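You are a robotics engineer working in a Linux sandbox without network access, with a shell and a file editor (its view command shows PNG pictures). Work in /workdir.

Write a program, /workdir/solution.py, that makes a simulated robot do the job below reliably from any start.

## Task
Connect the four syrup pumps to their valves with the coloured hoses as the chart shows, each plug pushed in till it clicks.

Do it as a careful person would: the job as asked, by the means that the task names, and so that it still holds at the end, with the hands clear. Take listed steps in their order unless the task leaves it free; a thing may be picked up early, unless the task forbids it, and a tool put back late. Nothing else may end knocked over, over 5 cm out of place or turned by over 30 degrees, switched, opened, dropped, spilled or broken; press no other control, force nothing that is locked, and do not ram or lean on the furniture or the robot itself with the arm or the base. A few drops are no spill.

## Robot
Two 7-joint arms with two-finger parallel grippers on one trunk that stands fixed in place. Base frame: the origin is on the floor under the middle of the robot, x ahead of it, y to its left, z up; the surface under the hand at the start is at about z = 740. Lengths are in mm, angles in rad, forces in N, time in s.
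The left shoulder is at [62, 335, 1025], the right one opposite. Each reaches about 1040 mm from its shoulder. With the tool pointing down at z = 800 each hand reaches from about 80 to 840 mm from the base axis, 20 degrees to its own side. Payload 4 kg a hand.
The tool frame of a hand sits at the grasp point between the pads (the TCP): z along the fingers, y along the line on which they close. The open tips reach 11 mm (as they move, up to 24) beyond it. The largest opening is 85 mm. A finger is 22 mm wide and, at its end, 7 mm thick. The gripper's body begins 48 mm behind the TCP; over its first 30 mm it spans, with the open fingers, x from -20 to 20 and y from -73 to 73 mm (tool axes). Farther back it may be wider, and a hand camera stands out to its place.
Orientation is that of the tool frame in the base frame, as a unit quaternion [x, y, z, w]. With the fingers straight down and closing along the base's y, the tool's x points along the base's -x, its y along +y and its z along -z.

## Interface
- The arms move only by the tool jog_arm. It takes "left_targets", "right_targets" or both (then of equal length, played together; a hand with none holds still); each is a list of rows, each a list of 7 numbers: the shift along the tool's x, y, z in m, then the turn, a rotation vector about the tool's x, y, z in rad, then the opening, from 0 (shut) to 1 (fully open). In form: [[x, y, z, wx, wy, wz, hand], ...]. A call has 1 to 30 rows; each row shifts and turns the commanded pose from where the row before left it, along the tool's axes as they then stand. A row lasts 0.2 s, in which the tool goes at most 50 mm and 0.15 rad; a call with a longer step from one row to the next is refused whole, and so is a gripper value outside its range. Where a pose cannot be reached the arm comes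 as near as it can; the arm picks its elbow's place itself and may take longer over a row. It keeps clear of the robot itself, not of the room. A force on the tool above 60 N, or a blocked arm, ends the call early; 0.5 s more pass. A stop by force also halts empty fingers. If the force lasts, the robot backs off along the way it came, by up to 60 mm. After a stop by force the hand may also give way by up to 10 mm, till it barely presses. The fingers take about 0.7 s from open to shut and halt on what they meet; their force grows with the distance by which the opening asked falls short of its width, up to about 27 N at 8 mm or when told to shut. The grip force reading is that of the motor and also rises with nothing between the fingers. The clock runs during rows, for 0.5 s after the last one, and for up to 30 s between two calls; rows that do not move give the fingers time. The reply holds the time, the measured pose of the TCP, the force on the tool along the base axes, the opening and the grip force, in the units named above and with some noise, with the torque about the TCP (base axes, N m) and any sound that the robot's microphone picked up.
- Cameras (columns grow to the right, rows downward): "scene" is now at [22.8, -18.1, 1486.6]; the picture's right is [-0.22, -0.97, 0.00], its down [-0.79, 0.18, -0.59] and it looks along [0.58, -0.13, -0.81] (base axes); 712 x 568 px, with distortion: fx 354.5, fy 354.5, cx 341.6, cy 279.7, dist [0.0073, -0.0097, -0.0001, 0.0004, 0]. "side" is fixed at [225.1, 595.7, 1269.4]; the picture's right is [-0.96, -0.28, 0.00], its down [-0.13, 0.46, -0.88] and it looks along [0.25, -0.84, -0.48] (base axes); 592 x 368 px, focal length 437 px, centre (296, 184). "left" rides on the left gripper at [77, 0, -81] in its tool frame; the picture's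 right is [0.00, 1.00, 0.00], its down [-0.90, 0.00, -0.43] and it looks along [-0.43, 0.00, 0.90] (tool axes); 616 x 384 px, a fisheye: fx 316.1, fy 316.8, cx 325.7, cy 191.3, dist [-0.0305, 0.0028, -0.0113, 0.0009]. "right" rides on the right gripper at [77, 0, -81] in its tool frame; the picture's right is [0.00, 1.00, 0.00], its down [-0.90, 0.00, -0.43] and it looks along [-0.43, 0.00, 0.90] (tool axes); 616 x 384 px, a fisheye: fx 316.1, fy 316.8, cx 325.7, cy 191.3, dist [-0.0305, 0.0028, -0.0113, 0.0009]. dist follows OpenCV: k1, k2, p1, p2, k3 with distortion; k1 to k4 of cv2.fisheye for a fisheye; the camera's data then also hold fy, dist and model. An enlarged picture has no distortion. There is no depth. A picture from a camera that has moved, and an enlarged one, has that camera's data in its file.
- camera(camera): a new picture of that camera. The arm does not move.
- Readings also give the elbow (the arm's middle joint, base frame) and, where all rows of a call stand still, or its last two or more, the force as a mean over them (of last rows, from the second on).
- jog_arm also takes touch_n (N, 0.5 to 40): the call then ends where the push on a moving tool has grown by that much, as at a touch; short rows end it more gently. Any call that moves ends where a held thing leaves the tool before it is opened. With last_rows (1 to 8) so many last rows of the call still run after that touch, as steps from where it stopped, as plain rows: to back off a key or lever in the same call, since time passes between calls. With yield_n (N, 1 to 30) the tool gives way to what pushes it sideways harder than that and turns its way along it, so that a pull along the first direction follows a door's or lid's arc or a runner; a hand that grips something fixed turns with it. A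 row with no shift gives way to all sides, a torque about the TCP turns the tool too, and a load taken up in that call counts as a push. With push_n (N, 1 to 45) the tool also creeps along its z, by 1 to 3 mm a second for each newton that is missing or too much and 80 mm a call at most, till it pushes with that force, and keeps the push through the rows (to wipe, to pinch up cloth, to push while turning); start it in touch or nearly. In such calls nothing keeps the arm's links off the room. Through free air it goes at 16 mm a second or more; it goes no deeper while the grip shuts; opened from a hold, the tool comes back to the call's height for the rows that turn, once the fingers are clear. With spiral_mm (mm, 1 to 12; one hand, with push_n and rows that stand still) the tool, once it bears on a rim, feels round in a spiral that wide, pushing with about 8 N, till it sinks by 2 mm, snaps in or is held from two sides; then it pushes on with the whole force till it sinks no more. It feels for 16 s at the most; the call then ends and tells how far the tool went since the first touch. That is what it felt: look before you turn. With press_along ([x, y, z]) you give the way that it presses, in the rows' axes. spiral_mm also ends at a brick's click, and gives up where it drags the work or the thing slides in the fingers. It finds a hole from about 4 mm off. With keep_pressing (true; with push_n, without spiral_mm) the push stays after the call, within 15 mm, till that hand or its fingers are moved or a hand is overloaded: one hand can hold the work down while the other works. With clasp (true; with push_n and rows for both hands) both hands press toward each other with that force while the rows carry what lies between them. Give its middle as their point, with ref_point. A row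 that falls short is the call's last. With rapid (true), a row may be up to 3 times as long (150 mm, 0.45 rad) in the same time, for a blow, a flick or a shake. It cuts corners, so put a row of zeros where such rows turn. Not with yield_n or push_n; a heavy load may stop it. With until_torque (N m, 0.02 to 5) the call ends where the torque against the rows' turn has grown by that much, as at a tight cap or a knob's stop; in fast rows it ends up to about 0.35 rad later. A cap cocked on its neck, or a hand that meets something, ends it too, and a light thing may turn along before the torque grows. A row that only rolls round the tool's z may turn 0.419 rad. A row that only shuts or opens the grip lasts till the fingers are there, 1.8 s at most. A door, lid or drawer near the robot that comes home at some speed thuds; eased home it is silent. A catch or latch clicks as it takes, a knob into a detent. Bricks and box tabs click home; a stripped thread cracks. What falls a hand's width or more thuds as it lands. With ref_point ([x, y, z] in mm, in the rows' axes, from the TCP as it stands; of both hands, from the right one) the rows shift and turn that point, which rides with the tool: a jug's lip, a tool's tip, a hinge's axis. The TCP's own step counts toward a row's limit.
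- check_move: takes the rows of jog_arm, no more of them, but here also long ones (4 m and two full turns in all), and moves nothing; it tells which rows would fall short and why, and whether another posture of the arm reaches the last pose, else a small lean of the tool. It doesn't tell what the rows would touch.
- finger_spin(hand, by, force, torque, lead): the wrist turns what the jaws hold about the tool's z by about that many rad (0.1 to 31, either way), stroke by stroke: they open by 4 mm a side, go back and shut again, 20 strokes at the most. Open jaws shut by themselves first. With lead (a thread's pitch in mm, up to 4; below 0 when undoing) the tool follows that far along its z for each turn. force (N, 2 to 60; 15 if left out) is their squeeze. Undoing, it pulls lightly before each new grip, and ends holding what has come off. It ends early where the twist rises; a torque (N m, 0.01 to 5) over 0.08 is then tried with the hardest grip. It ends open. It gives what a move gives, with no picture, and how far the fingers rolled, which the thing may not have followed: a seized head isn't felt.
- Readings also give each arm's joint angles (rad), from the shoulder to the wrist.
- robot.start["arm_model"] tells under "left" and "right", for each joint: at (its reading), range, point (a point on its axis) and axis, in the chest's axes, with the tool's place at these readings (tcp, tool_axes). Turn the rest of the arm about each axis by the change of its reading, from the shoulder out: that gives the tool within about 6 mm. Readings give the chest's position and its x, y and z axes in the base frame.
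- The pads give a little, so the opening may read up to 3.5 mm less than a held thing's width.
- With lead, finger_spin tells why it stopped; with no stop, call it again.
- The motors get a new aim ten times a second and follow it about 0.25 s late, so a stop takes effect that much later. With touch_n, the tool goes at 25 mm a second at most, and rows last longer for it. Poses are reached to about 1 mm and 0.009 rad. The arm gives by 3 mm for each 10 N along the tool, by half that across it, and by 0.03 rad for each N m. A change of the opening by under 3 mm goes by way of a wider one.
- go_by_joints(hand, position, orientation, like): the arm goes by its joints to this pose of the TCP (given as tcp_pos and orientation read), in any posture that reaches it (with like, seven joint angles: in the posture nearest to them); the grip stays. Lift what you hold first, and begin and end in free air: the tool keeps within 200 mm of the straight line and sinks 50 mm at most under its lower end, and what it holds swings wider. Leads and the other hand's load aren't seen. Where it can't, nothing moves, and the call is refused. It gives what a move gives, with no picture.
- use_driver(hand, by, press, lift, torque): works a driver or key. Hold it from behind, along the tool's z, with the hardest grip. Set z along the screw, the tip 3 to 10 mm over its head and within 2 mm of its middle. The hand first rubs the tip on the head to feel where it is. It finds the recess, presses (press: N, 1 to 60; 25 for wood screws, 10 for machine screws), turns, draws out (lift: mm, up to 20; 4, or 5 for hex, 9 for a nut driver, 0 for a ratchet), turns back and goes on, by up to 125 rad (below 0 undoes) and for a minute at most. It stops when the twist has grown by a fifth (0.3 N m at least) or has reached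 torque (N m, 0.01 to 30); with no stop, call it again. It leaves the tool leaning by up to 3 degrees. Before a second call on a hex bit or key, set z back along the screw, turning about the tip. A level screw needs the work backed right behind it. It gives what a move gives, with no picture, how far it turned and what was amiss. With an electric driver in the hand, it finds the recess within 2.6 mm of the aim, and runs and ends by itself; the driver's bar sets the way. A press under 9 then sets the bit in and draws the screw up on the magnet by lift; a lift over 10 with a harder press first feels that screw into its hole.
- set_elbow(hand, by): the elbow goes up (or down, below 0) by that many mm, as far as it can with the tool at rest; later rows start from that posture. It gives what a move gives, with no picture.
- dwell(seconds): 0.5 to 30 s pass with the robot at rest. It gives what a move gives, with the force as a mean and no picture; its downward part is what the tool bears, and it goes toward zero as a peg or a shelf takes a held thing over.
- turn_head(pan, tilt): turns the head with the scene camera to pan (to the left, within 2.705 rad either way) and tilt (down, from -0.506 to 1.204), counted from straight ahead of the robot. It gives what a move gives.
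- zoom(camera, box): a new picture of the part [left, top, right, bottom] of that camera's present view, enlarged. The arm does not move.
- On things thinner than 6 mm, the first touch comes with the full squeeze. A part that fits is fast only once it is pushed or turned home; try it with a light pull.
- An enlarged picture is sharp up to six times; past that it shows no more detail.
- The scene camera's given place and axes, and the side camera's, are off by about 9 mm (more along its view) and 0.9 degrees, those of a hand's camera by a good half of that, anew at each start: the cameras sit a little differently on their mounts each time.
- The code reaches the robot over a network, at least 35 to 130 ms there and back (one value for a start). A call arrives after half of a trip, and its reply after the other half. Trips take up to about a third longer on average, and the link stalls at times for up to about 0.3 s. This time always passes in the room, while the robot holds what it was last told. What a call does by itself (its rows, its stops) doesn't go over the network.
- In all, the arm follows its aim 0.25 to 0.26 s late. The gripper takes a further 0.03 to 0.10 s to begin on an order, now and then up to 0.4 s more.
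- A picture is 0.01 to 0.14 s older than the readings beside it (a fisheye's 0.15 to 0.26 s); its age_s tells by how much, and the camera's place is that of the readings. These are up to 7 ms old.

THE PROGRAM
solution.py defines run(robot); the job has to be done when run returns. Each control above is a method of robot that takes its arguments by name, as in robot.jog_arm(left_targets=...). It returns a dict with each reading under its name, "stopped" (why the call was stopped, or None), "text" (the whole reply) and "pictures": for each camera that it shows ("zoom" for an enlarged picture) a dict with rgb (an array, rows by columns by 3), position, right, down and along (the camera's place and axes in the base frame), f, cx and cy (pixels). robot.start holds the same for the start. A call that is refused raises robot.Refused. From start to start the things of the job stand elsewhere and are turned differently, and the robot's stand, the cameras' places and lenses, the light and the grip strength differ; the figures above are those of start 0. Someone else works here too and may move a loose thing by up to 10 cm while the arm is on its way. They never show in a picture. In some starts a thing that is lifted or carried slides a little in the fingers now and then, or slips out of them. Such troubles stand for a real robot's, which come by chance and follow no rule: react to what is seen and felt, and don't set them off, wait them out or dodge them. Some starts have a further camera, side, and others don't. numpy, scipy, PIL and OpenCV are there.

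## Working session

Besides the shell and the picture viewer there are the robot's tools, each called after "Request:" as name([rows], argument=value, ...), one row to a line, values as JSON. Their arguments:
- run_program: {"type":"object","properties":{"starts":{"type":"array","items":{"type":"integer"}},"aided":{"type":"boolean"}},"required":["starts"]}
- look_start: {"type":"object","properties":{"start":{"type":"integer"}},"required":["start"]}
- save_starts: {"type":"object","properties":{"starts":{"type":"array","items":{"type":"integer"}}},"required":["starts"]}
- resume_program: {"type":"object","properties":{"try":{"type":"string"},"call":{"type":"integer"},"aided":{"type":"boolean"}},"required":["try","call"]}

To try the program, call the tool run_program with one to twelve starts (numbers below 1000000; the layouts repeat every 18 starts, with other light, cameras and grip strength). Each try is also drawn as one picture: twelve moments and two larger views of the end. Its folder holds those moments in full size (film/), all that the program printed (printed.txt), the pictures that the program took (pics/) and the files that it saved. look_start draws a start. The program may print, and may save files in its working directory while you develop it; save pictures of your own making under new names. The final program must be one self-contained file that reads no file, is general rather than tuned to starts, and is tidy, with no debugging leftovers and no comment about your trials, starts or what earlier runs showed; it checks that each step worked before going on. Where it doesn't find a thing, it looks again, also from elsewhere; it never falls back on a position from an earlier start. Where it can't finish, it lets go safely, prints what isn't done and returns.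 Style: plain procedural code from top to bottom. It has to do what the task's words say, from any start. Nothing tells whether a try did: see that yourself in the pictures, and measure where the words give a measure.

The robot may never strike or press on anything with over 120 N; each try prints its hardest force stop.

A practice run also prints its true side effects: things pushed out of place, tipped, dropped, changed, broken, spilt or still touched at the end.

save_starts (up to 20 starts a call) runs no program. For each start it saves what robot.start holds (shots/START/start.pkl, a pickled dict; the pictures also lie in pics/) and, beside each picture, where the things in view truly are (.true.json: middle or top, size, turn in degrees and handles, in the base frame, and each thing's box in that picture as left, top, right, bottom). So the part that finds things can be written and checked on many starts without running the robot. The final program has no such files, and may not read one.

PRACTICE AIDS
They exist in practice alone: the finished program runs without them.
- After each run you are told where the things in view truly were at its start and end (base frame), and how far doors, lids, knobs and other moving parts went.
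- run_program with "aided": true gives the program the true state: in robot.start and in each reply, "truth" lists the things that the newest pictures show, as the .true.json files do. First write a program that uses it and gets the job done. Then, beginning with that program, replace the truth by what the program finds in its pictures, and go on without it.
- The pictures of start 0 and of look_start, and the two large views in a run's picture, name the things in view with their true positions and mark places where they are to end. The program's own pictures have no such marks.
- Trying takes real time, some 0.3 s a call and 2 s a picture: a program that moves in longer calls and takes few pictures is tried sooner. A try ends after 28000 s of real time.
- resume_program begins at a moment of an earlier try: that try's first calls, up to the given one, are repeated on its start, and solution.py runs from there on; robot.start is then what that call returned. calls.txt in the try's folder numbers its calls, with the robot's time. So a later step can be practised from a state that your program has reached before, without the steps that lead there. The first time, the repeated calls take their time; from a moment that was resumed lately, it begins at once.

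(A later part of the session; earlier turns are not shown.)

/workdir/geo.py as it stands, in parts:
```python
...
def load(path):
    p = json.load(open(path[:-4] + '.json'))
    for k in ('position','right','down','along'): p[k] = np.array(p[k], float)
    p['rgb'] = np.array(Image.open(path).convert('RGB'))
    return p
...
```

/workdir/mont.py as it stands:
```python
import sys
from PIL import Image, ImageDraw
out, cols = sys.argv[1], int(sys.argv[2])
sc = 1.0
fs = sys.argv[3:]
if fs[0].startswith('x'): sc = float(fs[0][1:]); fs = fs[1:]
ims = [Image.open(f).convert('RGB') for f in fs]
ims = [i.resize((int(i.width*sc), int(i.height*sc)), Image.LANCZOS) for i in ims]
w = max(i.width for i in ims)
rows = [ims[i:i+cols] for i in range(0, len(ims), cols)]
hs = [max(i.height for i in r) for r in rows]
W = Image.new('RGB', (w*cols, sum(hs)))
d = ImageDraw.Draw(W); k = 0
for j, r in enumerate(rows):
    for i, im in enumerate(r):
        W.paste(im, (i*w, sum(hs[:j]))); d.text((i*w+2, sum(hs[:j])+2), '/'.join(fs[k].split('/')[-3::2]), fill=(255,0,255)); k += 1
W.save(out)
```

View /workdir/v/a.png

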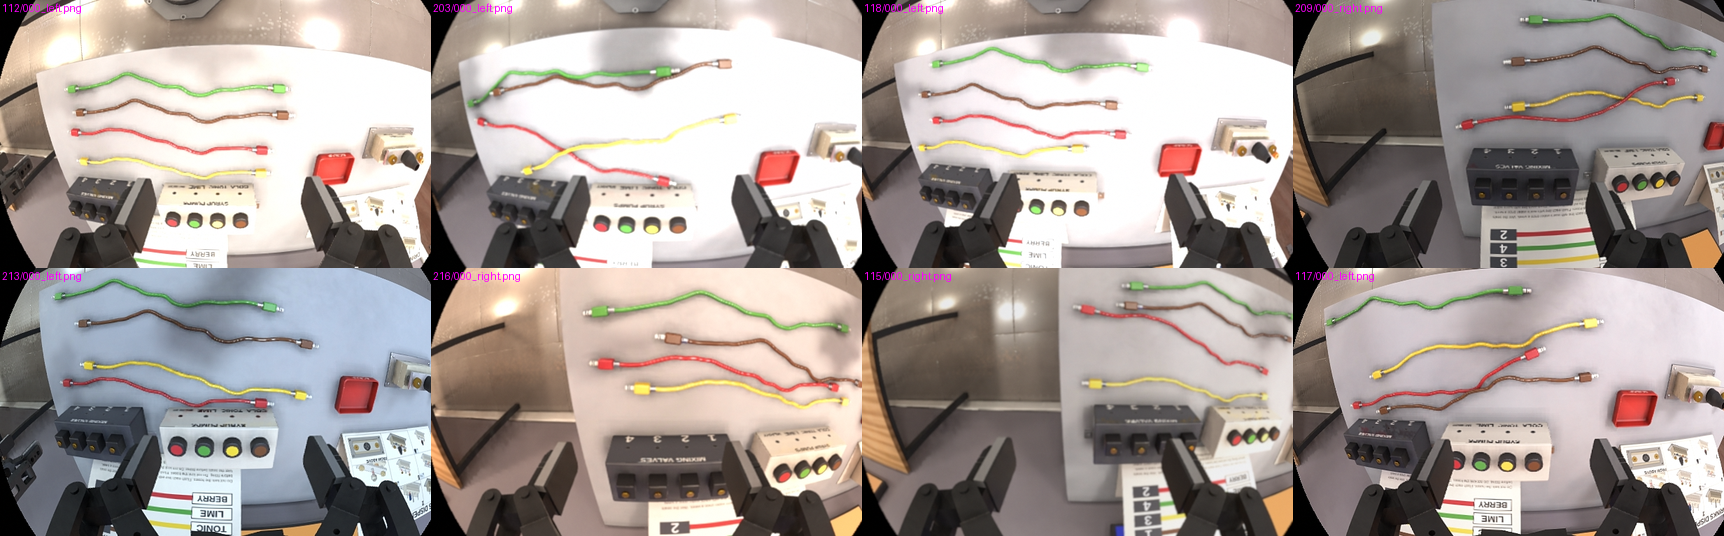

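```bash
cd /workdir; mkdir -p src; cat > src/10_head.py <<'EOF'
"""Connect the four syrup pumps to their valves with the coloured hoses, as the chart shows.

The hand cameras find the two boxes, are calibrated on the sockets and read the chart.
Then, hose by hose, each hand takes one plug, and the plugs are pushed in till they click.
Lengths are in mm, angles in rad, places in the base frame unless a name says otherwise.
"""
import itertools

import cv2
import numpy as np
from scipy import ndimage
from scipy.optimize import least_squares, linear_sum_assignment, minimize
from scipy.spatial.transform import Rotation

HANDS = ("left", "right")
SIDE = {"left": 1.0, "right": -1.0}
UP = np.array([0.0, 0.0, 1.0])

# Hue ranges (degrees) and least saturation of the hoses, once the table is made grey.
COLOURS = {"brown": (9, 36, 0.24), "yellow": (38, 75, 0.27), "green": (80, 160, 0.24), "red": (-25, 8, 0.33)}

# The boxes. A box's frame starts on the table under the middle of its front; x goes inward.
PITCH = 55.0
SLOTS = PITCH * np.array([1.5, 0.5, -0.5, -1.5])
SOCKET_HEIGHT = 45.0
SOCKET_RADIUS = 4.5
BOX_SIZE = (100.0, 230.0, 90.0)
CAP_INSET = 48.0
CAP_HEIGHT = {"left": 108.0, "right": 120.0}

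state = {}
EOF
cat > src/20_motion.py <<'EOF'


# ---------------------------------------------------------------- moving

def turn(axis, angle):
    return Rotation.from_euler(axis, angle).as_matrix()


def heading(yaw):
    return np.array([np.cos(yaw), np.sin(yaw), 0.0])


def tool_axes(yaw, lean=0.0, roll=0.0):
    """The tool pointing down, camera behind it as seen along yaw; lean tips the fingers forward, roll to the left."""
    return turn("z", yaw) @ turn("x", roll) @ turn("y", np.pi - lean)


def measured(hand):
    reply = state["reply"]
    return np.array(reply[hand + "_tcp_pos"], float), Rotation.from_quat(reply[hand + "_orientation"]).as_matrix()


def force(hand):
    return np.array(state["reply"][hand + "_wrist_force"], float)


def width(hand):
    return state["reply"][hand + "_grip_width"]


def resync(hand):
    """Take the measured pose for the commanded one, keeping count of whole turns."""
    place, axes = measured(hand)
    roll, tip, yaw = Rotation.from_matrix(axes @ turn("y", np.pi)).as_euler("ZXY")[[1, 2, 0]]
    before = state["aim"][hand][3]
    state["aim"][hand] = np.r_[place, before + wrap(yaw - before), -tip, roll]


def wrap(angle):
    return (angle + np.pi) % (2 * np.pi) - np.pi


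def jog(robot, rows, **options):
    """One jog_arm call; notes the reply and what was heard."""
    reply = robot.jog_arm(**{hand + "_targets": np.array(r).tolist() for hand, r in rows.items()}, **options)
    state["reply"] = reply
    state["heard"] += " " + str(reply.get("heard") or "")
    return reply


def move(robot, goals, step=40.0, **options):
    """Move hands together in straight lines to goals (x, y, z, yaw, lean, roll). True if they got there."""
    goals = {hand: np.array(goal, float) for hand, goal in goals.items()}
    ways = {hand: goals[hand] - state["aim"][hand] for hand in goals}
    count = int(np.ceil(max(max(np.linalg.norm(w[:3]) / step, np.abs(w[3:]).sum() / 0.14, 1) for w in ways.values())))
    rows = {}
    for hand, way in ways.items():
        poses = [state["aim"][hand] + way * k / count for k in range(count + 1)] + [goals[hand]]
        rows[hand] = []
        for a, b in zip(poses, poses[1:]):
            back = tool_axes(*a[3:]).T
            spin = Rotation.from_matrix(back @ tool_axes(*b[3:])).as_rotvec()
            rows[hand].append([*(back @ (b - a)[:3] / 1000), *spin, state["grip"][hand]])
    for first in range(0, count + 1, 30):
        reply = jog(robot, {hand: r[first:first + 30] for hand, r in rows.items()}, **options)
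        for hand in goals:
            state["aim"][hand] = goals[hand] - ways[hand] * max(0, count - first - 30) / count
        if reply["stopped"]:
            break
    arrived = not reply["stopped"]
    for hand in goals:
        before = state["aim"][hand]
        resync(hand)
        off = state["aim"][hand] - before
        if reply["stopped"] or np.linalg.norm(off[:3]) > 8 or np.abs(off[3:]).max() > 0.06:
            arrived = False
        elif np.linalg.norm(force(hand)) < 2.5:
            state["aim"][hand] = before + 0.3 * off
        else:
            state["aim"][hand] = before
    return arrived


def shifted(hand, by):
    return state["aim"][hand] + np.r_[by, 0, 0, 0]


def set_grip(robot, hands, opening):
    """Set the opening of these hands, in mm."""
    for hand in hands:
        state["grip"][hand] = min(1.0, opening / 85.0)
    if jog(robot, {hand: [[0] * 6 + [state["grip"][hand]]] * 2 for hand in hands})["stopped"]:
        for hand in hands:
            resync(hand)


def pose_for_camera(hand, target, yaw, lean, distance, row=0.0):
    """The tool pose from which the hand camera sees target at that distance, row rad above the picture's middle."""
    axes = tool_axes(yaw, lean)
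    place, along = state["mount"][hand]
    sight = axes @ turn("y", row) @ along
    return np.r_[target - distance * sight - axes @ place, yaw, lean, 0.0]


def rest_pose(hand):
    return np.array([420.0, SIDE[hand] * 220.0, state["table"] + 330.0, SIDE[hand] * 0.2, 0.0, 0.0])


def take_posture(robot, hand):
    """Go to the rest pose with the elbow out and the wrist free to turn outward."""
    goal = rest_pose(hand)
    like = [0.1, 0.4, -0.6, 1.5, 0.25, 1.3, 2.45] if hand == "left" else [-0.2, 0.4, -0.7, 1.5, 0.25, 1.3, 2.35]
    joints = np.array(state["reply"][hand + "_joint angles"])
    if joints[6] < -1.0 or joints[5] < 0 or abs(joints[4]) > 2.0:
        state["reply"] = robot.go_by_joints(hand=hand, position=goal[:3].tolist(), like=like,
                                            orientation=Rotation.from_matrix(tool_axes(*goal[3:])).as_quat().tolist())
        state["aim"][hand] = goal
        resync(hand)
    return move(robot, {hand: goal})
EOF
cat > src/30_camera.py <<'EOF'


# ---------------------------------------------------------------- pictures

def view_of(picture, fix):
    """A picture with its camera's pose, corrected by fix: a shift and a turn in the camera's own axes."""
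    axes = np.stack([picture["right"], picture["down"], picture["along"]], 1).astype(float)
    return dict(picture, origin=np.array(picture["position"], float) + axes @ fix[:3],
                axes=axes @ Rotation.from_rotvec(fix[3:]).as_matrix())


def project(view, points):
    """Pixel (column, row) of each point."""
    local = (np.asarray(points, float) - view["origin"]) @ view["axes"]
    if view.get("model") == "fisheye":
        off = np.maximum(np.hypot(local[..., 0], local[..., 1]), 1e-9)
        angle = np.minimum(np.arctan2(off, local[..., 2]), 1.4)
        scale = angle * np.polyval([*view["dist"][::-1], 1.0], angle ** 2) / off
    else:
        scale = 1 / np.maximum(local[..., 2], 1.0)
    return np.stack([view["cx"] + view["f"] * local[..., 0] * scale,
                     view["cy"] + view.get("fy", view["f"]) * local[..., 1] * scale], -1)


def sample(view, points, image=None):
    """What the picture shows at a grid of points in space; black outside the picture."""
    pixels = project(view, points).astype(np.float32)
    return cv2.remap(view["rgb"] if image is None else image, pixels[..., 0], pixels[..., 1], cv2.INTER_LINEAR)


def grid(origin, first, second, rows, columns):
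    return origin + np.multiply.outer(rows, first)[:, None] + np.multiply.outer(columns, second)[None]


def look(robot, hand, points=None):
    """A picture of that hand's camera; with points, the enlarged part that holds them."""
    if points is None:
        return view_of(robot.camera(camera=hand)["pictures"][hand], state["fix"][hand])
    place, axes = measured(hand)
    lens = state["lens"][hand]
    pixels = project(dict(lens, origin=place + axes @ lens["origin"], axes=axes @ lens["axes"]), points)
    size = np.array(lens["rgb"].shape[1::-1])
    low = np.clip(pixels.min(0), 0, size - 40)
    high = np.clip(pixels.max(0), low + 39, size - 1)
    box = [int(v) for v in (*low, *high)]
    return view_of(robot.zoom(camera=hand, box=box)["pictures"]["zoom"], state["fix"][hand])


def grey_of(rgb):
    """The colour of the table: the middle one of the nearly grey, well lit pixels."""
    pixels = rgb[::3, ::3].reshape(-1, 3).astype(float)
    top = pixels.max(1)
    plain = pixels[(top > 70) & (top < 250) & (pixels.min(1) > 0.7 * top)]
    return np.median(plain, 0) if len(plain) > 50 else np.full(3, 200.0)


def hsv_of(rgb, grey):
    """Hue (degrees, -60 to 300), saturation and brightness, all measured against the grey."""
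    hsv = cv2.cvtColor((rgb / grey).astype(np.float32), cv2.COLOR_RGB2HSV)
    return (hsv[..., 0] + 60) % 360 - 60, hsv[..., 1], hsv[..., 2]


def colour_masks(rgb, grey):
    hue, saturation, value = hsv_of(rgb, grey)
    return {name: (hue >= low) & (hue <= high) & (saturation > least) & (value > 0.25)
            for name, (low, high, least) in COLOURS.items()}


def disc(radius):
    span = np.arange(-int(radius), int(radius) + 1)
    return (np.hypot(span[:, None], span) <= radius).astype(np.uint8)


def mean_over(image, inner, outer):
    """Mean of the image over a ring round each pixel."""
    span = np.arange(-int(outer), int(outer) + 1)
    distance = np.hypot(span[:, None], span)
    ring = ((distance >= inner) & (distance <= outer)).astype(np.float32)
    return cv2.filter2D(image.astype(np.float32), -1, ring / ring.sum())
EOF
cat > src/40_boxes.py <<'EOF'


# ---------------------------------------------------------------- the boxes

def box_points(box, local):
    """Points given in the frame of a box (x, y, z, yaw), in the base frame."""
    return np.asarray(local, float) @ turn("z", box[3]).T + box[:3]


def sockets_of(box):
    return box_points(box, [[0, y, SOCKET_HEIGHT] for y in SLOTS])


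def spot_box(view, hand):
    """Rough pose and score of a box from its row of four caps: coloured buttons (pumps) or brass knobs (valves)."""
    grey = grey_of(view["rgb"])
    centre = np.array([700.0, 0.0, state["table"] + CAP_HEIGHT[hand]])
    cell = PITCH / 22
    best = (0.0, None)
    for yaw in np.radians(np.arange(-24, 25, 4)):
        points = grid(centre, heading(yaw), heading(yaw + np.pi / 2), np.arange(-320, 320, cell), np.arange(-700, 700, cell))
        rgb = sample(view, points)
        hue, saturation, value = hsv_of(rgb, grey)
        dark = (value < 0.62) & (saturation * value < 0.12) & (value > 0)
        if hand == "left":
            masks = colour_masks(rgb, grey)
            cap = np.max([mean_over(m, 0, 9 / cell) for m in masks.values()], 0) * mean_over(dark, 13 / cell, 17 / cell)
        else:
            brass = (hue > 12) & (hue < 60) & (saturation * value > 0.15)
            cap = mean_over(brass, 0, 5.5 / cell) * mean_over(dark, 10 / cell, 15 / cell) ** 2
        caps = np.array([np.roll(cap, int(round(y / cell)), 1) for y in SLOTS])
        score = (caps.min(0) + caps.mean(0)) / 2 * (caps.min(0) > 0.05)
        at = np.unravel_index(score.argmax(), score.shape)
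        if score[at] > best[0]:
            best = (score[at], np.r_[points[at][:2] - CAP_INSET * heading(yaw)[:2], state["table"], yaw])
    return best
EOF
cat > lib.py <<'EOF'
import glob, json, pickle, os, sys
exec(''.join(open(f).read() for f in sorted(glob.glob('/workdir/src/[0-9]*.py'))))
from PIL import Image
np.set_printoptions(precision=2, suppress=True, linewidth=170)
def loadpic(path):
    p = json.load(open(path[:-4] + '.json')); p['rgb'] = np.array(Image.open(path).convert('RGB')); return p
def save(name, ims, cols=4):
    ims = [np.dstack([i]*3) if i.ndim == 2 else i for i in ims]
    h = max(i.shape[0] for i in ims); w = max(i.shape[1] for i in ims)
    W = np.zeros((h*((len(ims)+cols-1)//cols), w*min(cols, len(ims)), 3), np.uint8)
    for k, i in enumerate(ims): W[k//cols*h:k//cols*h+i.shape[0], k%cols*w:k%cols*w+i.shape[1]] = i
    Image.fromarray(W).save('/workdir/v/' + name + '.png')
state['table'] = 740.0
EOF
cat > t5.py <<'EOF'
from lib import *
import time
for i in list(range(18))+[112,203,118,209,213,216,115,117]:
    s=pickle.load(open(f'shots/{i}/start.pkl','rb'))
    t=time.time()
    print(i,*[(round(float(r[0]),2),None if r[1] is None else np.round(r[1][[0,1,3]],2).tolist()) for r in [spot_box(view_of(s['pictures'][c],np.zeros(6)),h) for h in HANDS for c in HANDS]],round(time.time()-t,1))
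EOF
python3 t5.py
```

```text
0 (0.47, [614.5, -40.0, 0.0]) (0.49, [632.0, -45.0, 0.0]) (0.0, None) (0.12, [912.0, 270.0, 0.0]) 5.3
1 (0.59, [582.0, 65.0, 0.0]) (0.38, [607.0, -250.0, 0.0]) (0.85, [592.0, -245.0, 0.0]) (0.81, [594.5, -247.5, 0.0]) 4.2
2 (0.67, [537.0, 57.5, 0.0]) (0.46, [529.5, 62.5, 0.0]) (0.8, [539.5, -257.5, 0.0]) (0.94, [537.0, -240.0, 0.0]) 4.3
3 (0.54, [689.5, 57.5, 0.0]) (0.43, [709.5, -242.5, 0.0]) (0.34, [697.0, -265.0, 0.0]) (0.89, [692.0, -240.0, 0.0]) 3.9
4 (0.25, [709.5, -200.0, 0.0]) (0.33, [704.5, -142.5, 0.0]) (0.57, [692.0, -172.5, 0.0]) (0.85, [689.5, -142.5, 0.0]) 3.7
5 (0.57, [674.5, 67.5, 0.0]) (0.47, [679.5, 62.5, 0.0]) (0.0, None) (0.86, [684.5, -240.0, 0.0]) 3.9
6 (0.54, [674.5, 10.0, 0.0]) (0.33, [694.5, -290.0, 0.0]) (0.73, [682.0, -305.0, 0.0]) (0.8, [679.5, -290.0, 0.0]) 3.6
7 (0.62, [574.5, -35.0, 0.0]) (0.0, None) (0.74, [574.5, -352.5, 0.0]) (0.0, None) 3.9
8 (0.68, [582.0, 7.5, 0.0]) (0.53, [579.5, 17.5, 0.0]) (0.76, [582.0, -307.5, 0.0]) (0.48, [587.0, -285.0, 0.0]) 3.6
9 (0.45, [654.5, -322.5, 0.0]) (0.4, [652.0, -297.5, 0.0]) (0.66, [644.5, -307.5, 0.0]) (0.89, [642.0, -297.5, 0.0]) 3.7
10 (0.44, [677.0, 60.0, 0.0]) (0.44, [704.5, -242.5, 0.0]) (0.0, None) (0.93, [689.5, -242.5, 0.0]) 3.9
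11 (0.64, [587.0, 107.5, 0.0]) (0.49, [582.0, 112.5, 0.0]) (0.72, [594.5, -212.5, 0.0]) (0.88, [589.5, -192.5, 0.0]) 3.6
12 (0.61, [579.5, 7.5, 0.0]) (0.55, [574.5, 10.0, 0.0]) (0.77, [589.5, -307.5, 0.0]) (0.98, [582.0, -287.5, 0.0]) 3.4
13 (0.59, [684.5, 110.0, 0.0]) (0.32, [714.5, -192.5, 0.0]) (0.0, None) (0.62, [697.0, -190.0, 0.0]) 3.3
14 (0.59, [574.5, -42.5, 0.0]) (0.45, [592.0, -345.0, 0.0]) (0.59, [582.0, -370.0, 0.0]) (0.94, [579.5, -342.5, 0.0]) 3.3
15 (0.59, [574.5, 107.5, 0.0]) (0.47, [587.0, 102.5, 0.0]) (0.8, [584.5, -207.5, 0.0]) (0.51, [592.0, -195.0, 0.0]) 3.4
16 (0.54, [642.0, 2.5, 0.0]) (0.53, [629.5, 0.0, 0.0]) (0.0, None) (0.92, [637.0, -295.0, 0.0]) 3.3
17 (0.46, [637.0, -202.5, 0.0]) (0.43, [654.5, -197.5, 0.0]) (0.77, [624.5, -182.5, 0.0]) (0.81, [642.0, -195.0, 0.0]) 3.4
112 (0.0, None) (0.28, [702.0, -145.0, 0.0]) (0.0, None) (0.67, [684.5, -142.5, 0.0]) 3.5
203 (0.36, [684.5, 65.0, 0.0]) (0.38, [694.5, -242.5, 0.0]) (0.0, None) (0.96, [679.5, -242.5, 0.0]) 3.5
118 (0.41, [687.0, -247.5, 0.0]) (0.18, [717.0, -240.0, 0.0]) (0.54, [677.0, -232.5, 0.0]) (0.43, [702.0, -242.5, 0.0]) 3.5
209 (0.52, [587.0, 112.5, 0.0]) (0.59, [587.0, 102.5, 0.0]) (0.58, [599.5, -217.5, 0.0]) (0.95, [592.0, -200.0, 0.0]) 4.3
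213 (0.73, [582.0, 112.5, 0.0]) (0.5, [584.5, 127.5, 0.0]) (0.77, [584.5, -192.5, 0.0]) (0.63, [592.0, -185.0, 0.0]) 3.7
216 (0.38, [665.86, -373.53, -0.07]) (0.4, [652.0, -347.5, 0.0]) (0.63, [649.5, -355.0, 0.0]) (0.86, [639.5, -347.5, 0.0]) 3.8
115 (0.55, [584.5, -40.0, 0.0]) (0.13, [586.28, -42.17, -0.07]) (0.8, [594.5, -355.0, 0.0]) (0.0, None) 3.4
117 (0.52, [628.63, 10.05, 0.07]) (0.0, None) (0.78, [634.5, -290.0, 0.0]) (0.0, None) 3.5
```

```bash
cd /workdir; python3 - <<'EOF'
s=open('src/40_boxes.py').read()
s=s.replace('''            masks = colour_masks(rgb, grey)
            cap = np.max([mean_over(m, 0, 9 / cell) for m in masks.values()], 0) * mean_over(dark, 13 / cell, 17 / cell)
''','''            kinds = [mean_over(m, 0, 9 / cell) for m in colour_masks(rgb, grey).values()]
            cap = np.max(kinds, 0) * mean_over(dark, 13 / cell, 17 / cell)
            variety = np.sum([along_row(kind, cell).max(0) > 0.5 for kind in kinds], 0) >= 3
''').replace('''** 2
        caps = np.array([np.roll(cap, int(round(y / cell)), 1) for y in SLOTS])
        score = (caps.min(0) + caps.mean(0)) / 2 * (caps.min(0) > 0.05)
''','''** 2
            variety = True
        caps = along_row(cap, cell)
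        score = (caps.min(0) + caps.mean(0)) / 2 * (caps.min(0) > 0.05) * variety
''').replace('''def spot_box(''','''def along_row(image, cell):
    """For each pixel, the image at the four places of a row of sockets centred there."""
    return np.array([np.roll(image, int(round(y / cell)), 1) for y in SLOTS])


def spot_box(''').replace("np.arange(-24, 25, 4)","np.arange(-20, 21, 5)")
open('src/40_boxes.py','w').write(s)
EOF
cat > src/90_main.py <<'EOF'


# ---------------------------------------------------------------- the job

def begin(robot):
    state.update(reply=robot.start, heard="", table=740.0, aim={}, grip={}, fix={}, lens={}, mount={}, box={})
    for hand in HANDS:
        state["aim"][hand] = np.zeros(6)
        resync(hand)
        state["grip"][hand] = min(1.0, width(hand) / 85.0)
        state["fix"][hand] = np.zeros(6)
        place, axes = measured(hand)
        lens = view_of(robot.start["pictures"][hand], state["fix"][hand])
        state["lens"][hand] = dict(lens, origin=axes.T @ (lens["origin"] - place), axes=axes.T @ lens["axes"])
        state["mount"][hand] = (state["lens"][hand]["origin"], state["lens"][hand]["axes"][:, 2])
EOF
cat > dev_log.py <<'EOF'


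# ================= development only =================
import pickle as _pickle, sys as _sys
np.set_printoptions(precision=1, suppress=True, linewidth=170)
class _Log:
    def __init__(self, robot):
        self._r = robot; self.start = robot.start; self.Refused = robot.Refused; self._n = 0; self._f = open('log.txt', 'w'); self._rec = open('calls.pkl', 'wb')
        self._keep('start', {}, robot.start, '')
    def _keep(self, name, kw, r, who):
        r = dict(r); r.pop('text', None)
        r['pictures'] = {c: dict(p, rgb=cv2.imencode('.png', p['rgb'])[1]) for c, p in (r.get('pictures') or {}).items()}
        _pickle.dump((name, kw, r, who), self._rec); self._rec.flush()
    def __getattr__(self, name):
        def call(**kw):
            fr = _sys._getframe(1); who = []
            while fr and len(who) < 4 and fr.f_code.co_name != 'run':
                if fr.f_code.co_name not in ('jog', '<listcomp>', '<dictcomp>'): who.append(fr.f_code.co_name)
                fr = fr.f_back
            who = '<'.join(who)
            r = getattr(self._r, name)(**kw); self._n += 1
            self._keep(name, kw, r, who)
            s = f"{self._n} {name} [{who}] {({k: v for k, v in kw.items() if not k.endswith('_targets') and k not in ('orientation','like','position')}) or ''}"
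            for h in HANDS:
                if h + '_tcp_pos' in r and (h + '_targets' in kw or kw.get('hand') == h):
                    e = Rotation.from_matrix(Rotation.from_quat(r[h + '_orientation']).as_matrix() @ turn('y', np.pi)).as_euler('ZXY', degrees=True)
                    s += f"\n     {r['clock']} {h[0]} {r[h+'_tcp_pos']} ylr {e[0]:.0f} {-e[2]:.0f} {e[1]:.0f} F {r[h+'_wrist_force']} w {r[h+'_grip_width']} g {r[h+'_grasp_force']} q {np.round(r[h+'_joint angles'],2).tolist()}"
            if r.get('stopped'): s += '\n     STOP ' + r['stopped']
            if r.get('heard'): s += '\n     HEARD ' + str(r['heard'])
            extra = [l for l in r['text'].split('\n') if not l.startswith(('left_', 'right_', 'clock', 'chest', 'head', 'left joints', 'right joints', 'stopped', 'heard', 'taken')) and 'it has an f' not in l]
            if extra: s += '\n     ' + str(extra)
            self._f.write(s + '\n'); self._f.flush()
            return r
        return call
_run = run
def run(robot):
    log = _Log(robot)
    global print
    import builtins
    def print(*a):
        builtins.print(*a); log._f.write('>> ' + ' '.join(map(str, a)) + '\n'); log._f.flush()
    _run(log)
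EOF
cat > dev_collect.py <<'EOF'

def run(robot):
    begin(robot)
    things = robot.start['truth']
    things = things['things'] if isinstance(things, dict) else things
    for hand in HANDS:
        take_posture(robot, hand)
    aims = {h: np.array([680.0, y, 845.0]) for h, y in (('left', 90), ('right', -270))}
    move(robot, {h: pose_for_camera(h, aims[h], SIDE[h] * 0.05, 0.3, 420, 0.1) for h in HANDS})
    for hand in HANDS:
        score, box = spot_box(look(robot, hand), hand)
        state['box'][hand] = box
        print(hand, score, box)
    for hand, other in (HANDS, HANDS[::-1]):
        move(robot, {other: rest_pose(other) + [0, SIDE[other] * 130, 0, 0, 0, 0]})
        box = state['box'][hand]; s = SIDE[hand]
        for yaw, lean, dist, row in ((0.05, 0.5, 220, 0.05), (0.75, 0.45, 240, 0.05), (0.4, 0.25, 330, 0.0), (0.05, 0.0, 240, -0.05)):
            move(robot, {hand: pose_for_camera(hand, sockets_of(box).mean(0), box[3] + s * yaw, lean, dist, row)})
            look(robot, hand, box_points(box, [[0, y, z] for y in (-112, 112) for z in (0, 70)]))
        if hand == 'left':
            mid = (state['box']['left'][:3] + state['box']['right'][:3]) / 2 + [215, 0, 165]
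            move(robot, {hand: pose_for_camera(hand, mid, 0.0, 0.7, 420, 0.1)})
            look(robot, hand)
            look(robot, hand, mid + np.array([[0, y, z] for y in (-220, 220) for z in (-100, 100)]))
    mid = (state['box']['left'][:3] + state['box']['right'][:3]) / 2
    move(robot, {h: [mid[0] - 188, mid[1] + SIDE[h] * 190, 1140, SIDE[h] * 0.05, 0, 0] for h in HANDS})
    for h in HANDS:
        look(robot, h)
        look(robot, h, mid + np.array([[x, SIDE[h] * y, 0] for x in (-350, 50) for y in (-40, 190, 420)]))
    for colour in ('brown', 'yellow', 'red', 'green'):
        plugs = sorted([t['centre'] for t in things if t['name'] == colour + ' plug'], key=lambda c: -c[1])
        if len(plugs) != 2: continue
        move(robot, {h: [c[0], c[1], 900, SIDE[h] * 1.57, 0.14, 0] for h, c in zip(HANDS, plugs)})
        for h, c in zip(HANDS, plugs):
            look(robot, h, np.array(c) + np.array([[x, y, 0] for x in (-60, 60) for y in (-60, 60)]))
EOF
cat > build.sh <<'EOF'
#!/bin/bash
cd /workdir; cat src/[0-9]*.py "$@" > solution.py; python3 -m py_compile solution.py
EOF
chmod +x build.sh; ./build.sh dev_collect.py dev_log.py
```

```text
(no output)
```

Request:
run_program(starts=[203,2], aided=true)

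```text
start 203: the program ran to its end; ended at 44 s after 43 calls; force stops 0; side effects: none; picture: runs/008_start203/film.png
truly, at the start (base frame, mm): brown hose middle [442.0, -17.0, 745.0]; brown plug middle [410.0, 238.0, 749.0], turned 4.0 degrees; brown plug middle [447.0, -279.0, 749.0], turned -176.0 degrees; yellow hose middle [584.0, 8.0, 748.0]; yellow plug middle [522.0, 261.0, 749.0], turned 10.0 degrees; yellow plug middle [660.0, -240.0, 750.0], turned -163.0 degrees; green hose middle [430.0, -140.0, 745.0]; green plug middle [428.0, 122.0, 749.0], turned 4.0 degrees; green plug middle [466.0, -395.0, 749.0], turned -175.0 degrees; red hose middle [596.0, -123.0, 745.0]; red plug middle [679.0, 123.0, 749.0], turned -19.0 degrees; red plug middle [517.0, -369.0, 749.0], turned 164.0 degrees
truly, at the end (base frame, mm): brown hose middle [442.0, -17.0, 745.0]; brown plug middle [410.0, 238.0, 749.0], turned 4.0 degrees; brown plug middle [447.0, -279.0, 749.0], turned -176.0 degrees; yellow hose middle [584.0, 8.0, 748.0]; yellow plug middle [522.0, 261.0, 749.0], turned 10.0 degrees; yellow plug middle [660.0, -240.0, 750.0], turned -163.0 degrees; green hose middle [430.0, -140.0, 745.0]; green plug middle [428.0, 122.0, 749.0], turned 4.0 degrees; green plug middle [466.0, -395.0, 749.0], turned -175.0 degrees; red hose middle [596.0, -123.0, 745.0]; red plug middle [679.0, 123.0, 749.0], turned -19.0 degrees; red plug middle [517.0, -369.0, 749.0], turned 164.0 degrees; scrap tray middle [650.0, 400.0, 754.0], turned -90.0 degrees; thumb nut middle [580.0, 536.0, 832.0], turned -90.0 degrees
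left 0.47484308 [689.5  62.5 740.    0. ]
right 0.93882465 [ 679.5 -240.   740.     0. ]

start 2: the program ran to its end; ended at 41 s after 43 calls; force stops 0; side effects: none; picture: runs/008_start2/film.png
truly, at the start (base frame, mm): brown hose middle [337.0, 4.0, 745.0]; brown plug middle [385.0, 259.0, 749.0], turned -11.0 degrees; brown plug middle [288.0, -250.0, 749.0], turned 169.0 degrees; yellow hose middle [459.0, -31.0, 745.0]; yellow plug middle [489.0, 226.0, 749.0], turned -7.0 degrees; yellow plug middle [433.0, -288.0, 749.0], turned 175.0 degrees; green hose middle [355.0, -138.0, 747.0]; green plug middle [350.0, 121.0, 750.0], turned 2.0 degrees; green plug middle [355.0, -397.0, 749.0], turned -180.0 degrees; red hose middle [416.0, -113.0, 745.0]; red plug middle [413.0, 146.0, 749.0], turned 1.0 degrees; red plug middle [419.0, -372.0, 749.0], turned -179.0 degrees; scrap tray middle [500.0, 400.0, 754.0], turned -90.0 degrees
truly, at the end (base frame, mm): brown hose middle [337.0, 4.0, 745.0]; brown plug middle [385.0, 259.0, 749.0], turned -11.0 degrees; brown plug middle [288.0, -250.0, 749.0], turned 169.0 degrees; yellow hose middle [459.0, -31.0, 745.0]; yellow plug middle [489.0, 226.0, 749.0], turned -7.0 degrees; yellow plug middle [433.0, -288.0, 749.0], turned 175.0 degrees; green hose middle [355.0, -138.0, 747.0]; green plug middle [350.0, 121.0, 750.0], turned 2.0 degrees; green plug middle [355.0, -397.0, 749.0], turned -180.0 degrees; red hose middle [416.0, -113.0, 745.0]; red plug middle [413.0, 146.0, 749.0], turned 1.0 degrees; red plug middle [419.0, -372.0, 749.0], turned -179.0 degrees; scrap tray middle [500.0, 400.0, 754.0], turned -90.0 degrees; thumb nut middle [430.0, 536.0, 832.0], turned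 -90.0 degrees
left 0.7767856 [537.  60. 740.   0.]
right 0.39307666 [ 537.  -242.5  740.     0. ]
```

```bash
cd /workdir; ls runs/008_start2; grep -v zoom runs/008_start2/log.txt | cut -c1-170 | grep -v '^[0-9]* jog' | head -40; python3 mont.py v/a.png 7 x0.45 $(ls runs/008_start203/pics/*.png | tail -n +5)
```

```text
calls.pkl
calls.txt
film
film.png
log.txt
pics
printed.txt
solution.py
     1.6 l [416.1, 220.5, 1070.6] ylr 11 0 0 F [-0.4, 0.8, 0.2] w 85.2 g 0.1 q [-0.09, 0.18, -0.47, 1.6, 0.09, 1.38, 2.55]
     3.1 r [418.9, -223.0, 1071.5] ylr -11 0 0 F [0.6, -0.5, 0.0] w 85.3 g 0.0 q [2.38, -0.47, 1.63, 1.63, 0.47, 1.49, 2.16]
     5.0 l [524.7, 81.8, 1124.3] ylr 3 17 0 F [0.3, 0.1, 0.1] w 85.2 g 0.1 q [0.26, 0.38, -0.52, 1.23, 0.4, 1.37, 2.32]
     5.0 r [525.4, -260.2, 1125.4] ylr -3 17 -0 F [0.2, 0.2, 0.1] w 85.3 g 0.0 q [2.31, -0.48, 1.58, 1.5, 0.7, 1.41, 2.38]
4 camera [look] {'camera': 'left'}
>> left 0.7767856 [537.  60. 740.   0.]
5 camera [look] {'camera': 'right'}
>> right 0.39307666 [ 537.  -242.5  740.     0. ]
     9.2 r [418.3, -349.7, 1067.3] ylr -11 0 0 F [0.1, 0.0, 0.3] w 85.3 g 0.0 q [1.97, -0.52, 1.48, 1.69, 0.53, 1.51, 2.4]
     11.4 l [472.8, 56.2, 888.9] ylr 3 29 0 F [-0.2, -0.5, 0.4] w 85.2 g 0.1 q [0.67, 0.47, -0.19, 1.99, 0.97, 0.58, 1.46]
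     13.4 l [483.2, 9.6, 904.1] ylr 43 26 0 F [0.2, -0.6, 0.7] w 85.2 g 0.1 q [0.81, 0.68, -0.15, 1.47, 0.6, 1.13, 1.16]
     15.1 l [430.7, 11.9, 979.8] ylr 23 15 -0 F [-1.3, 0.4, -0.9] w 85.2 g 0.2 q [0.62, 0.45, -0.36, 1.56, 0.44, 1.13, 1.61]
     17.0 l [498.9, 59.6, 914.6] ylr 3 -0 -0 F [0.7, 0.2, 0.1] w 85.2 g 0.2 q [0.26, 0.66, -0.5, 1.44, 0.33, 1.12, 2.28]
     19.4 l [502.3, -88.4, 1101.5] ylr -0 40 -0 F [-0.2, -0.8, 0.2] w 85.2 g 0.0 q [0.85, 0.46, -0.31, 1.35, 0.84, 1.14, 1.75]
16 camera [look] {'camera': 'left'}
     22.9 l [421.8, 352.5, 1068.9] ylr 11 -0 0 F [-0.3, -0.7, -0.5] w 85.2 g 0.1 q [-0.14, 0.14, -0.09, 1.64, 0.01, 1.37, 2.99]
     25.2 r [473.9, -235.0, 887.3] ylr -3 29 0 F [-0.2, 0.0, -0.2] w 85.3 g 0.0 q [2.7, -0.44, 2.18, 2.33, 1.51, 0.55, 1.35]
     27.3 r [481.6, -191.1, 905.6] ylr -43 25 -0 F [-0.9, -0.1, -0.7] w 85.3 g 0.0 q [3.01, -0.65, 2.09, 1.95, 1.13, 1.2, 0.92]
     28.9 r [430.6, -196.7, 979.4] ylr -23 15 0 F [1.3, 0.1, -0.1] w 85.3 g 0.0 q [2.55, -0.52, 1.65, 1.97, 0.84, 1.19, 1.51]
     30.8 r [497.3, -241.5, 913.2] ylr -3 -0 -0 F [0.5, 0.0, -0.6] w 85.3 g 0.1 q [2.54, -0.92, 1.72, 1.74, 0.93, 1.35, 2.07]
     33.0 l [346.5, 96.4, 1140.4] ylr 3 0 -0 F [0.8, -0.9, -0.7] w 85.2 g 0.0 q [0.34, 0.15, -0.42, 1.4, 0.07, 1.6, 2.34]
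     33.0 r [348.2, -281.6, 1142.5] ylr -3 0 0 F [0.1, -0.2, -0.3] w 85.3 g 0.1 q [2.02, -0.57, 1.07, 1.62, 0.51, 1.79, 2.18]
28 camera [look] {'camera': 'left'}
30 camera [look] {'camera': 'right'}
     36.6 l [384.0, 260.2, 901.0] ylr 90 8 0 F [0.7, 0.4, -0.5] w 85.2 g 0.1 q [0.28, 0.29, -0.06, 2.06, 0.2, 0.85, 1.09]
     36.6 r [289.6, -251.1, 899.5] ylr -90 8 -0 F [0.5, -0.1, 0.6] w 85.3 g 0.1 q [1.57, 0.25, 1.3, 2.32, -0.15, 0.79, 1.4]
     38.4 l [490.0, 228.0, 900.2] ylr 90 8 0 F [0.2, 0.8, 0.0] w 85.2 g 0.0 q [0.28, 0.5, -0.06, 1.7, 0.19, 0.99, 1.13]
     38.4 r [435.3, -288.1, 895.6] ylr -90 8 -0 F [-0.4, 0.2, 0.0] w 85.3 g 0.1 q [0.92, 0.52, 1.0, 1.97, -0.37, 0.91, 1.82]
     39.9 l [413.5, 146.3, 899.2] ylr 90 8 0 F [-0.4, -0.2, -0.3] w 85.2 g 0.1 q [0.5, 0.44, -0.1, 1.82, 0.2, 0.97, 0.86]
     39.9 r [418.9, -371.0, 899.7] ylr -90 8 -0 F [-0.4, 0.7, -0.5] w 85.3 g 0.0 q [0.76, 0.46, 1.04, 2.04, -0.34, 0.85, 2.02]
     41.3 l [350.0, 121.9, 897.6] ylr 90 8 -0 F [0.8, 0.2, 0.0] w 85.2 g 0.0 q [0.61, 0.38, -0.13, 1.94, 0.19, 0.93, 0.71]
     41.3 r [354.2, -394.7, 898.7] ylr -90 8 -0 F [0.9, -0.3, 0.0] w 85.3 g 0.1 q [0.83, 0.32, 1.14, 2.23, -0.23, 0.75, 2.02]
```

View /workdir/v/a.png

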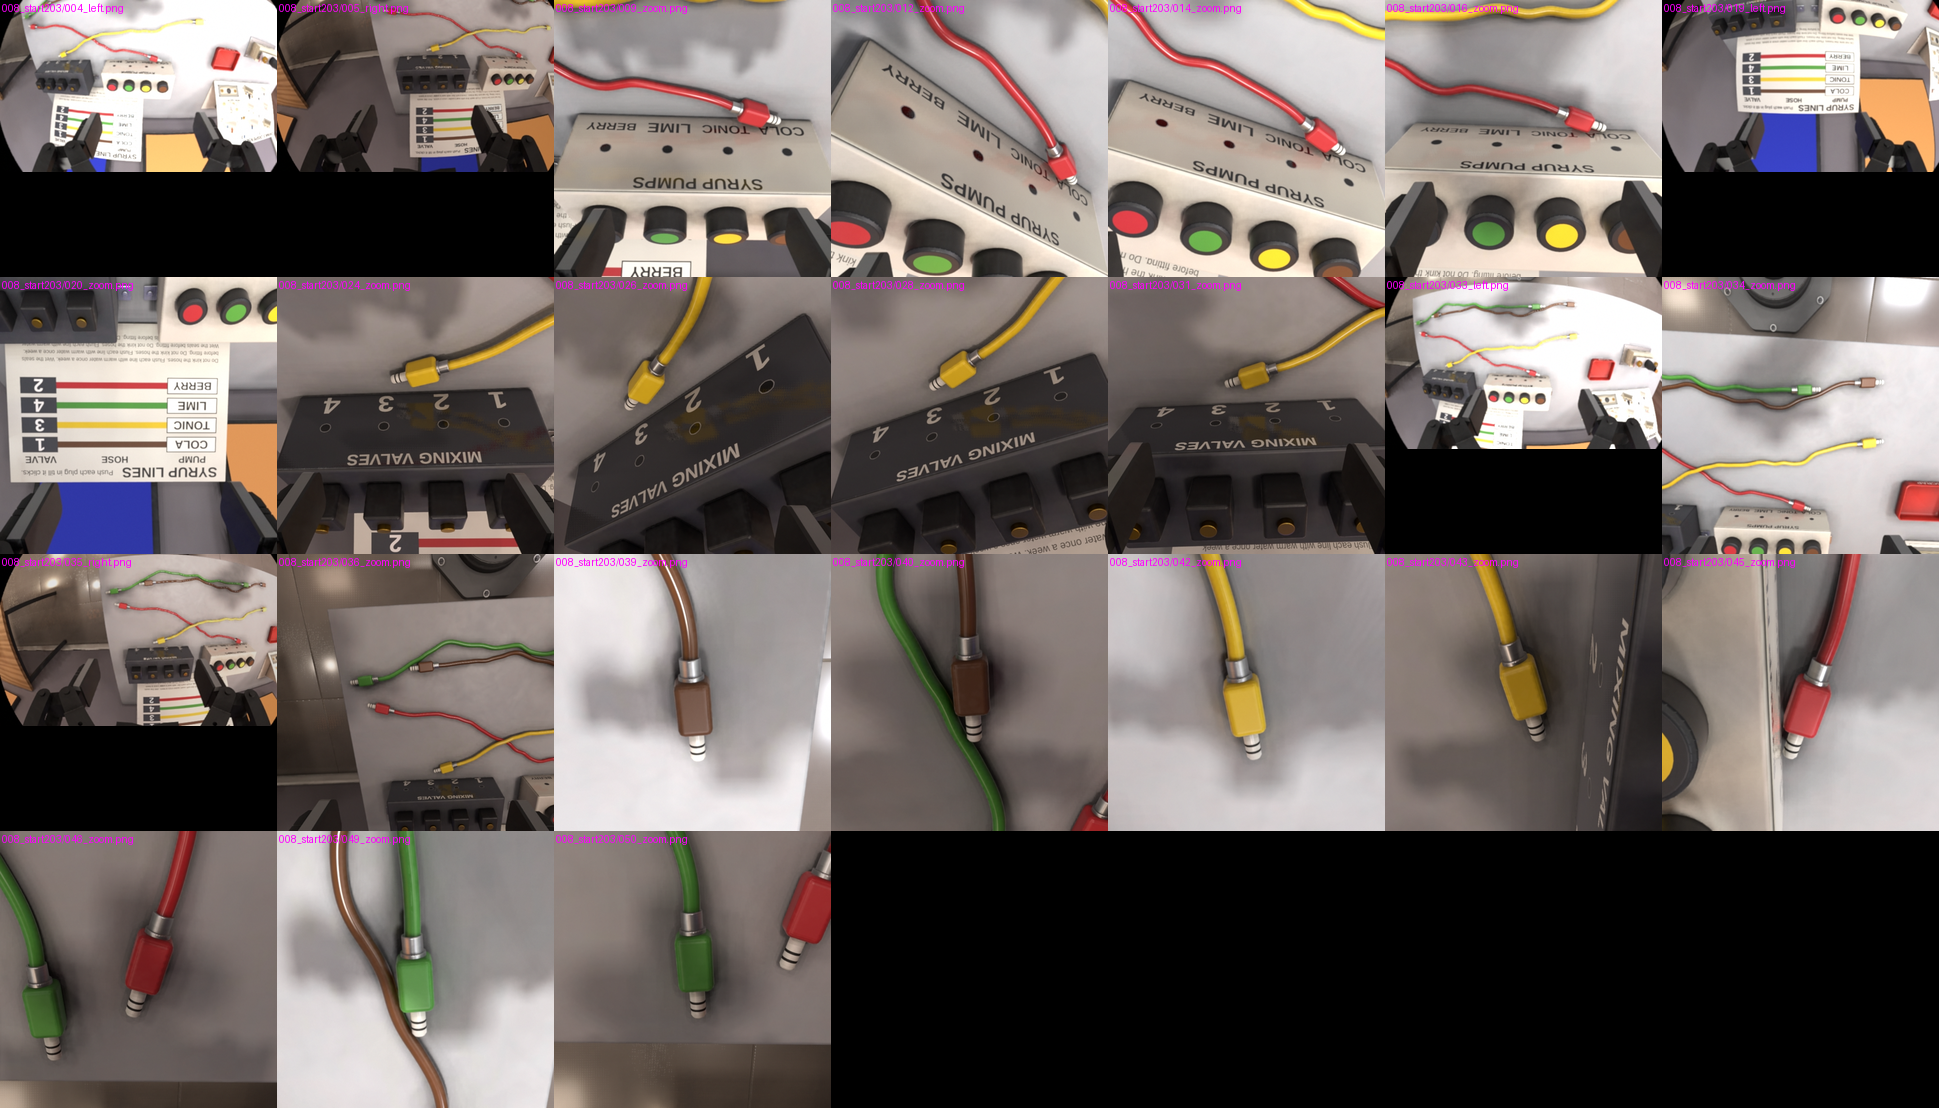

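```bash
cd /workdir; python3 - <<'EOF'
s=open('src/20_motion.py').read()
s=s.replace("    if joints[6] < -1.0 or joints[5] < 0 or abs(joints[4]) > 2.0:\n","    if np.abs(joints - like).max() > 1.2:\n")
open('src/20_motion.py','w').write(s)
EOF
cat > dev_x.py <<'EOF'

def run(robot):
    begin(robot)
    take_posture(robot, 'right')
    move(robot, {'left': [420, 350, 1100, 0.3, 0, 0]})
    cam = view_of(robot.start['pictures']['scene'], np.zeros(6)); cam['model'] = None
    p = np.array([400, -330, 930.]); d = p - cam['origin']; a = np.arctan2(d[1], d[0])
    for yaw, op in ((a - np.pi/2, 18), (a - np.pi, 18), (a - np.pi, 30), (a - np.pi, 0)):
        move(robot, {'right': [*p, yaw, 0, 0]}); set_grip(robot, ['right'], op)
        c = project(cam, p + [0, 0, 45])
        robot.zoom(camera='scene', box=[int(c[0]-130), max(0,int(c[1]-130)), int(c[0]+130), int(c[1]+130)])
EOF
./build.sh dev_x.py dev_log.py
```

```text
(no output)
```

Request:
run_program(starts=[6], aided=true)

```text
start 6: the program ran to its end; ended at 17 s after 14 calls; force stops 0; side effects: none; picture: runs/009_start6/film.png
truly, at the start (base frame, mm): brown hose middle [534.0, -29.0, 745.0]; brown plug middle [502.0, 228.0, 749.0], turned 7.0 degrees; brown plug middle [566.0, -286.0, 749.0], turned -173.0 degrees; yellow hose middle [590.0, -52.0, 745.0]; yellow plug middle [545.0, 204.0, 749.0], turned 10.0 degrees; yellow plug middle [638.0, -306.0, 749.0], turned -168.0 degrees; green hose middle [431.0, -118.0, 745.0]; green plug middle [446.0, 141.0, 749.0], turned -3.0 degrees; green plug middle [417.0, -377.0, 749.0], turned 177.0 degrees; red hose middle [612.0, -117.0, 750.0]; red plug middle [623.0, 145.0, 749.0], turned 1.0 degrees; red plug middle [600.0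, -375.0, 749.0], turned 180.0 degrees
truly, at the end (base frame, mm): brown hose middle [534.0, -29.0, 745.0]; brown plug middle [502.0, 228.0, 749.0], turned 7.0 degrees; brown plug middle [566.0, -286.0, 749.0], turned -173.0 degrees; yellow hose middle [590.0, -52.0, 745.0]; yellow plug middle [545.0, 204.0, 749.0], turned 10.0 degrees; yellow plug middle [638.0, -306.0, 749.0], turned -168.0 degrees; green hose middle [431.0, -118.0, 745.0]; green plug middle [446.0, 141.0, 749.0], turned -3.0 degrees; green plug middle [417.0, -377.0, 749.0], turned 177.0 degrees; red hose middle [612.0, -117.0, 750.0]; red plug middle [623.0, 145.0, 749.0], turned 1.0 degrees; red plug middle [600.0, -375.0, 749.0], turned 180.0 degrees; thumb nut middle [580.0, 486.0, 832.0], turned -90.0 degrees; clamp plate middle [580.0, 550.0, 820.0], turned -90.0 degrees; water valve middle [580.0, 518.0, 795.0], turned -90.0 degrees; clogged valve middle [580.0, 582.0, 795.0], turned -90.0 degrees
```

```bash
cd /workdir; cat >> lib.py <<'EOF'
def calls(run):
    d = glob.glob(f'/workdir/runs/{run}*')[0] if not os.path.isdir(run) else run
    f = open(d + '/calls.pkl', 'rb'); out = []
    while True:
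        try: name, kw, r, who = pickle.load(f)
        except EOFError: return out
        r['pictures'] = {c: dict(p, rgb=cv2.imdecode(p['rgb'], 1)) for c, p in r['pictures'].items()}
        out.append((name, kw, r, who))
EOF
cat > t6.py <<'EOF'
from lib import *
ims=[]
for name,kw,r,who in calls('009'):
    if 'right_tcp_pos' in r: state['reply']=r
    if name=='zoom':
        v=view_of(r['pictures']['zoom'],np.zeros(6)); p,R=measured('right'); print(width('right'))
        ax=R[:,0] if not ims else R[:,1]
        im=sample(v,grid(p,R[:,2],ax,np.arange(-150,45,.3),np.arange(-90,90,.3) if ims else np.arange(-60,120,.3)))
        im=(255*(im/255.)**0.6).astype(np.uint8)
        for k in range(0,200,10):
            im[int(k/.3)%650,::4]=(255,255,0) if (k-150)%50 else (255,0,0); 
            if k<180: im[::4,int(k/.3)]=(255,255,0) if (k-(90 if ims else 60))%50 else (255,0,0)
        ims.append(im)
save('a',ims[:3],3)
EOF
python3 t6.py; ./build.sh dev_collect.py dev_log.py
```

```text
17.8
17.8
29.6
0.0
```

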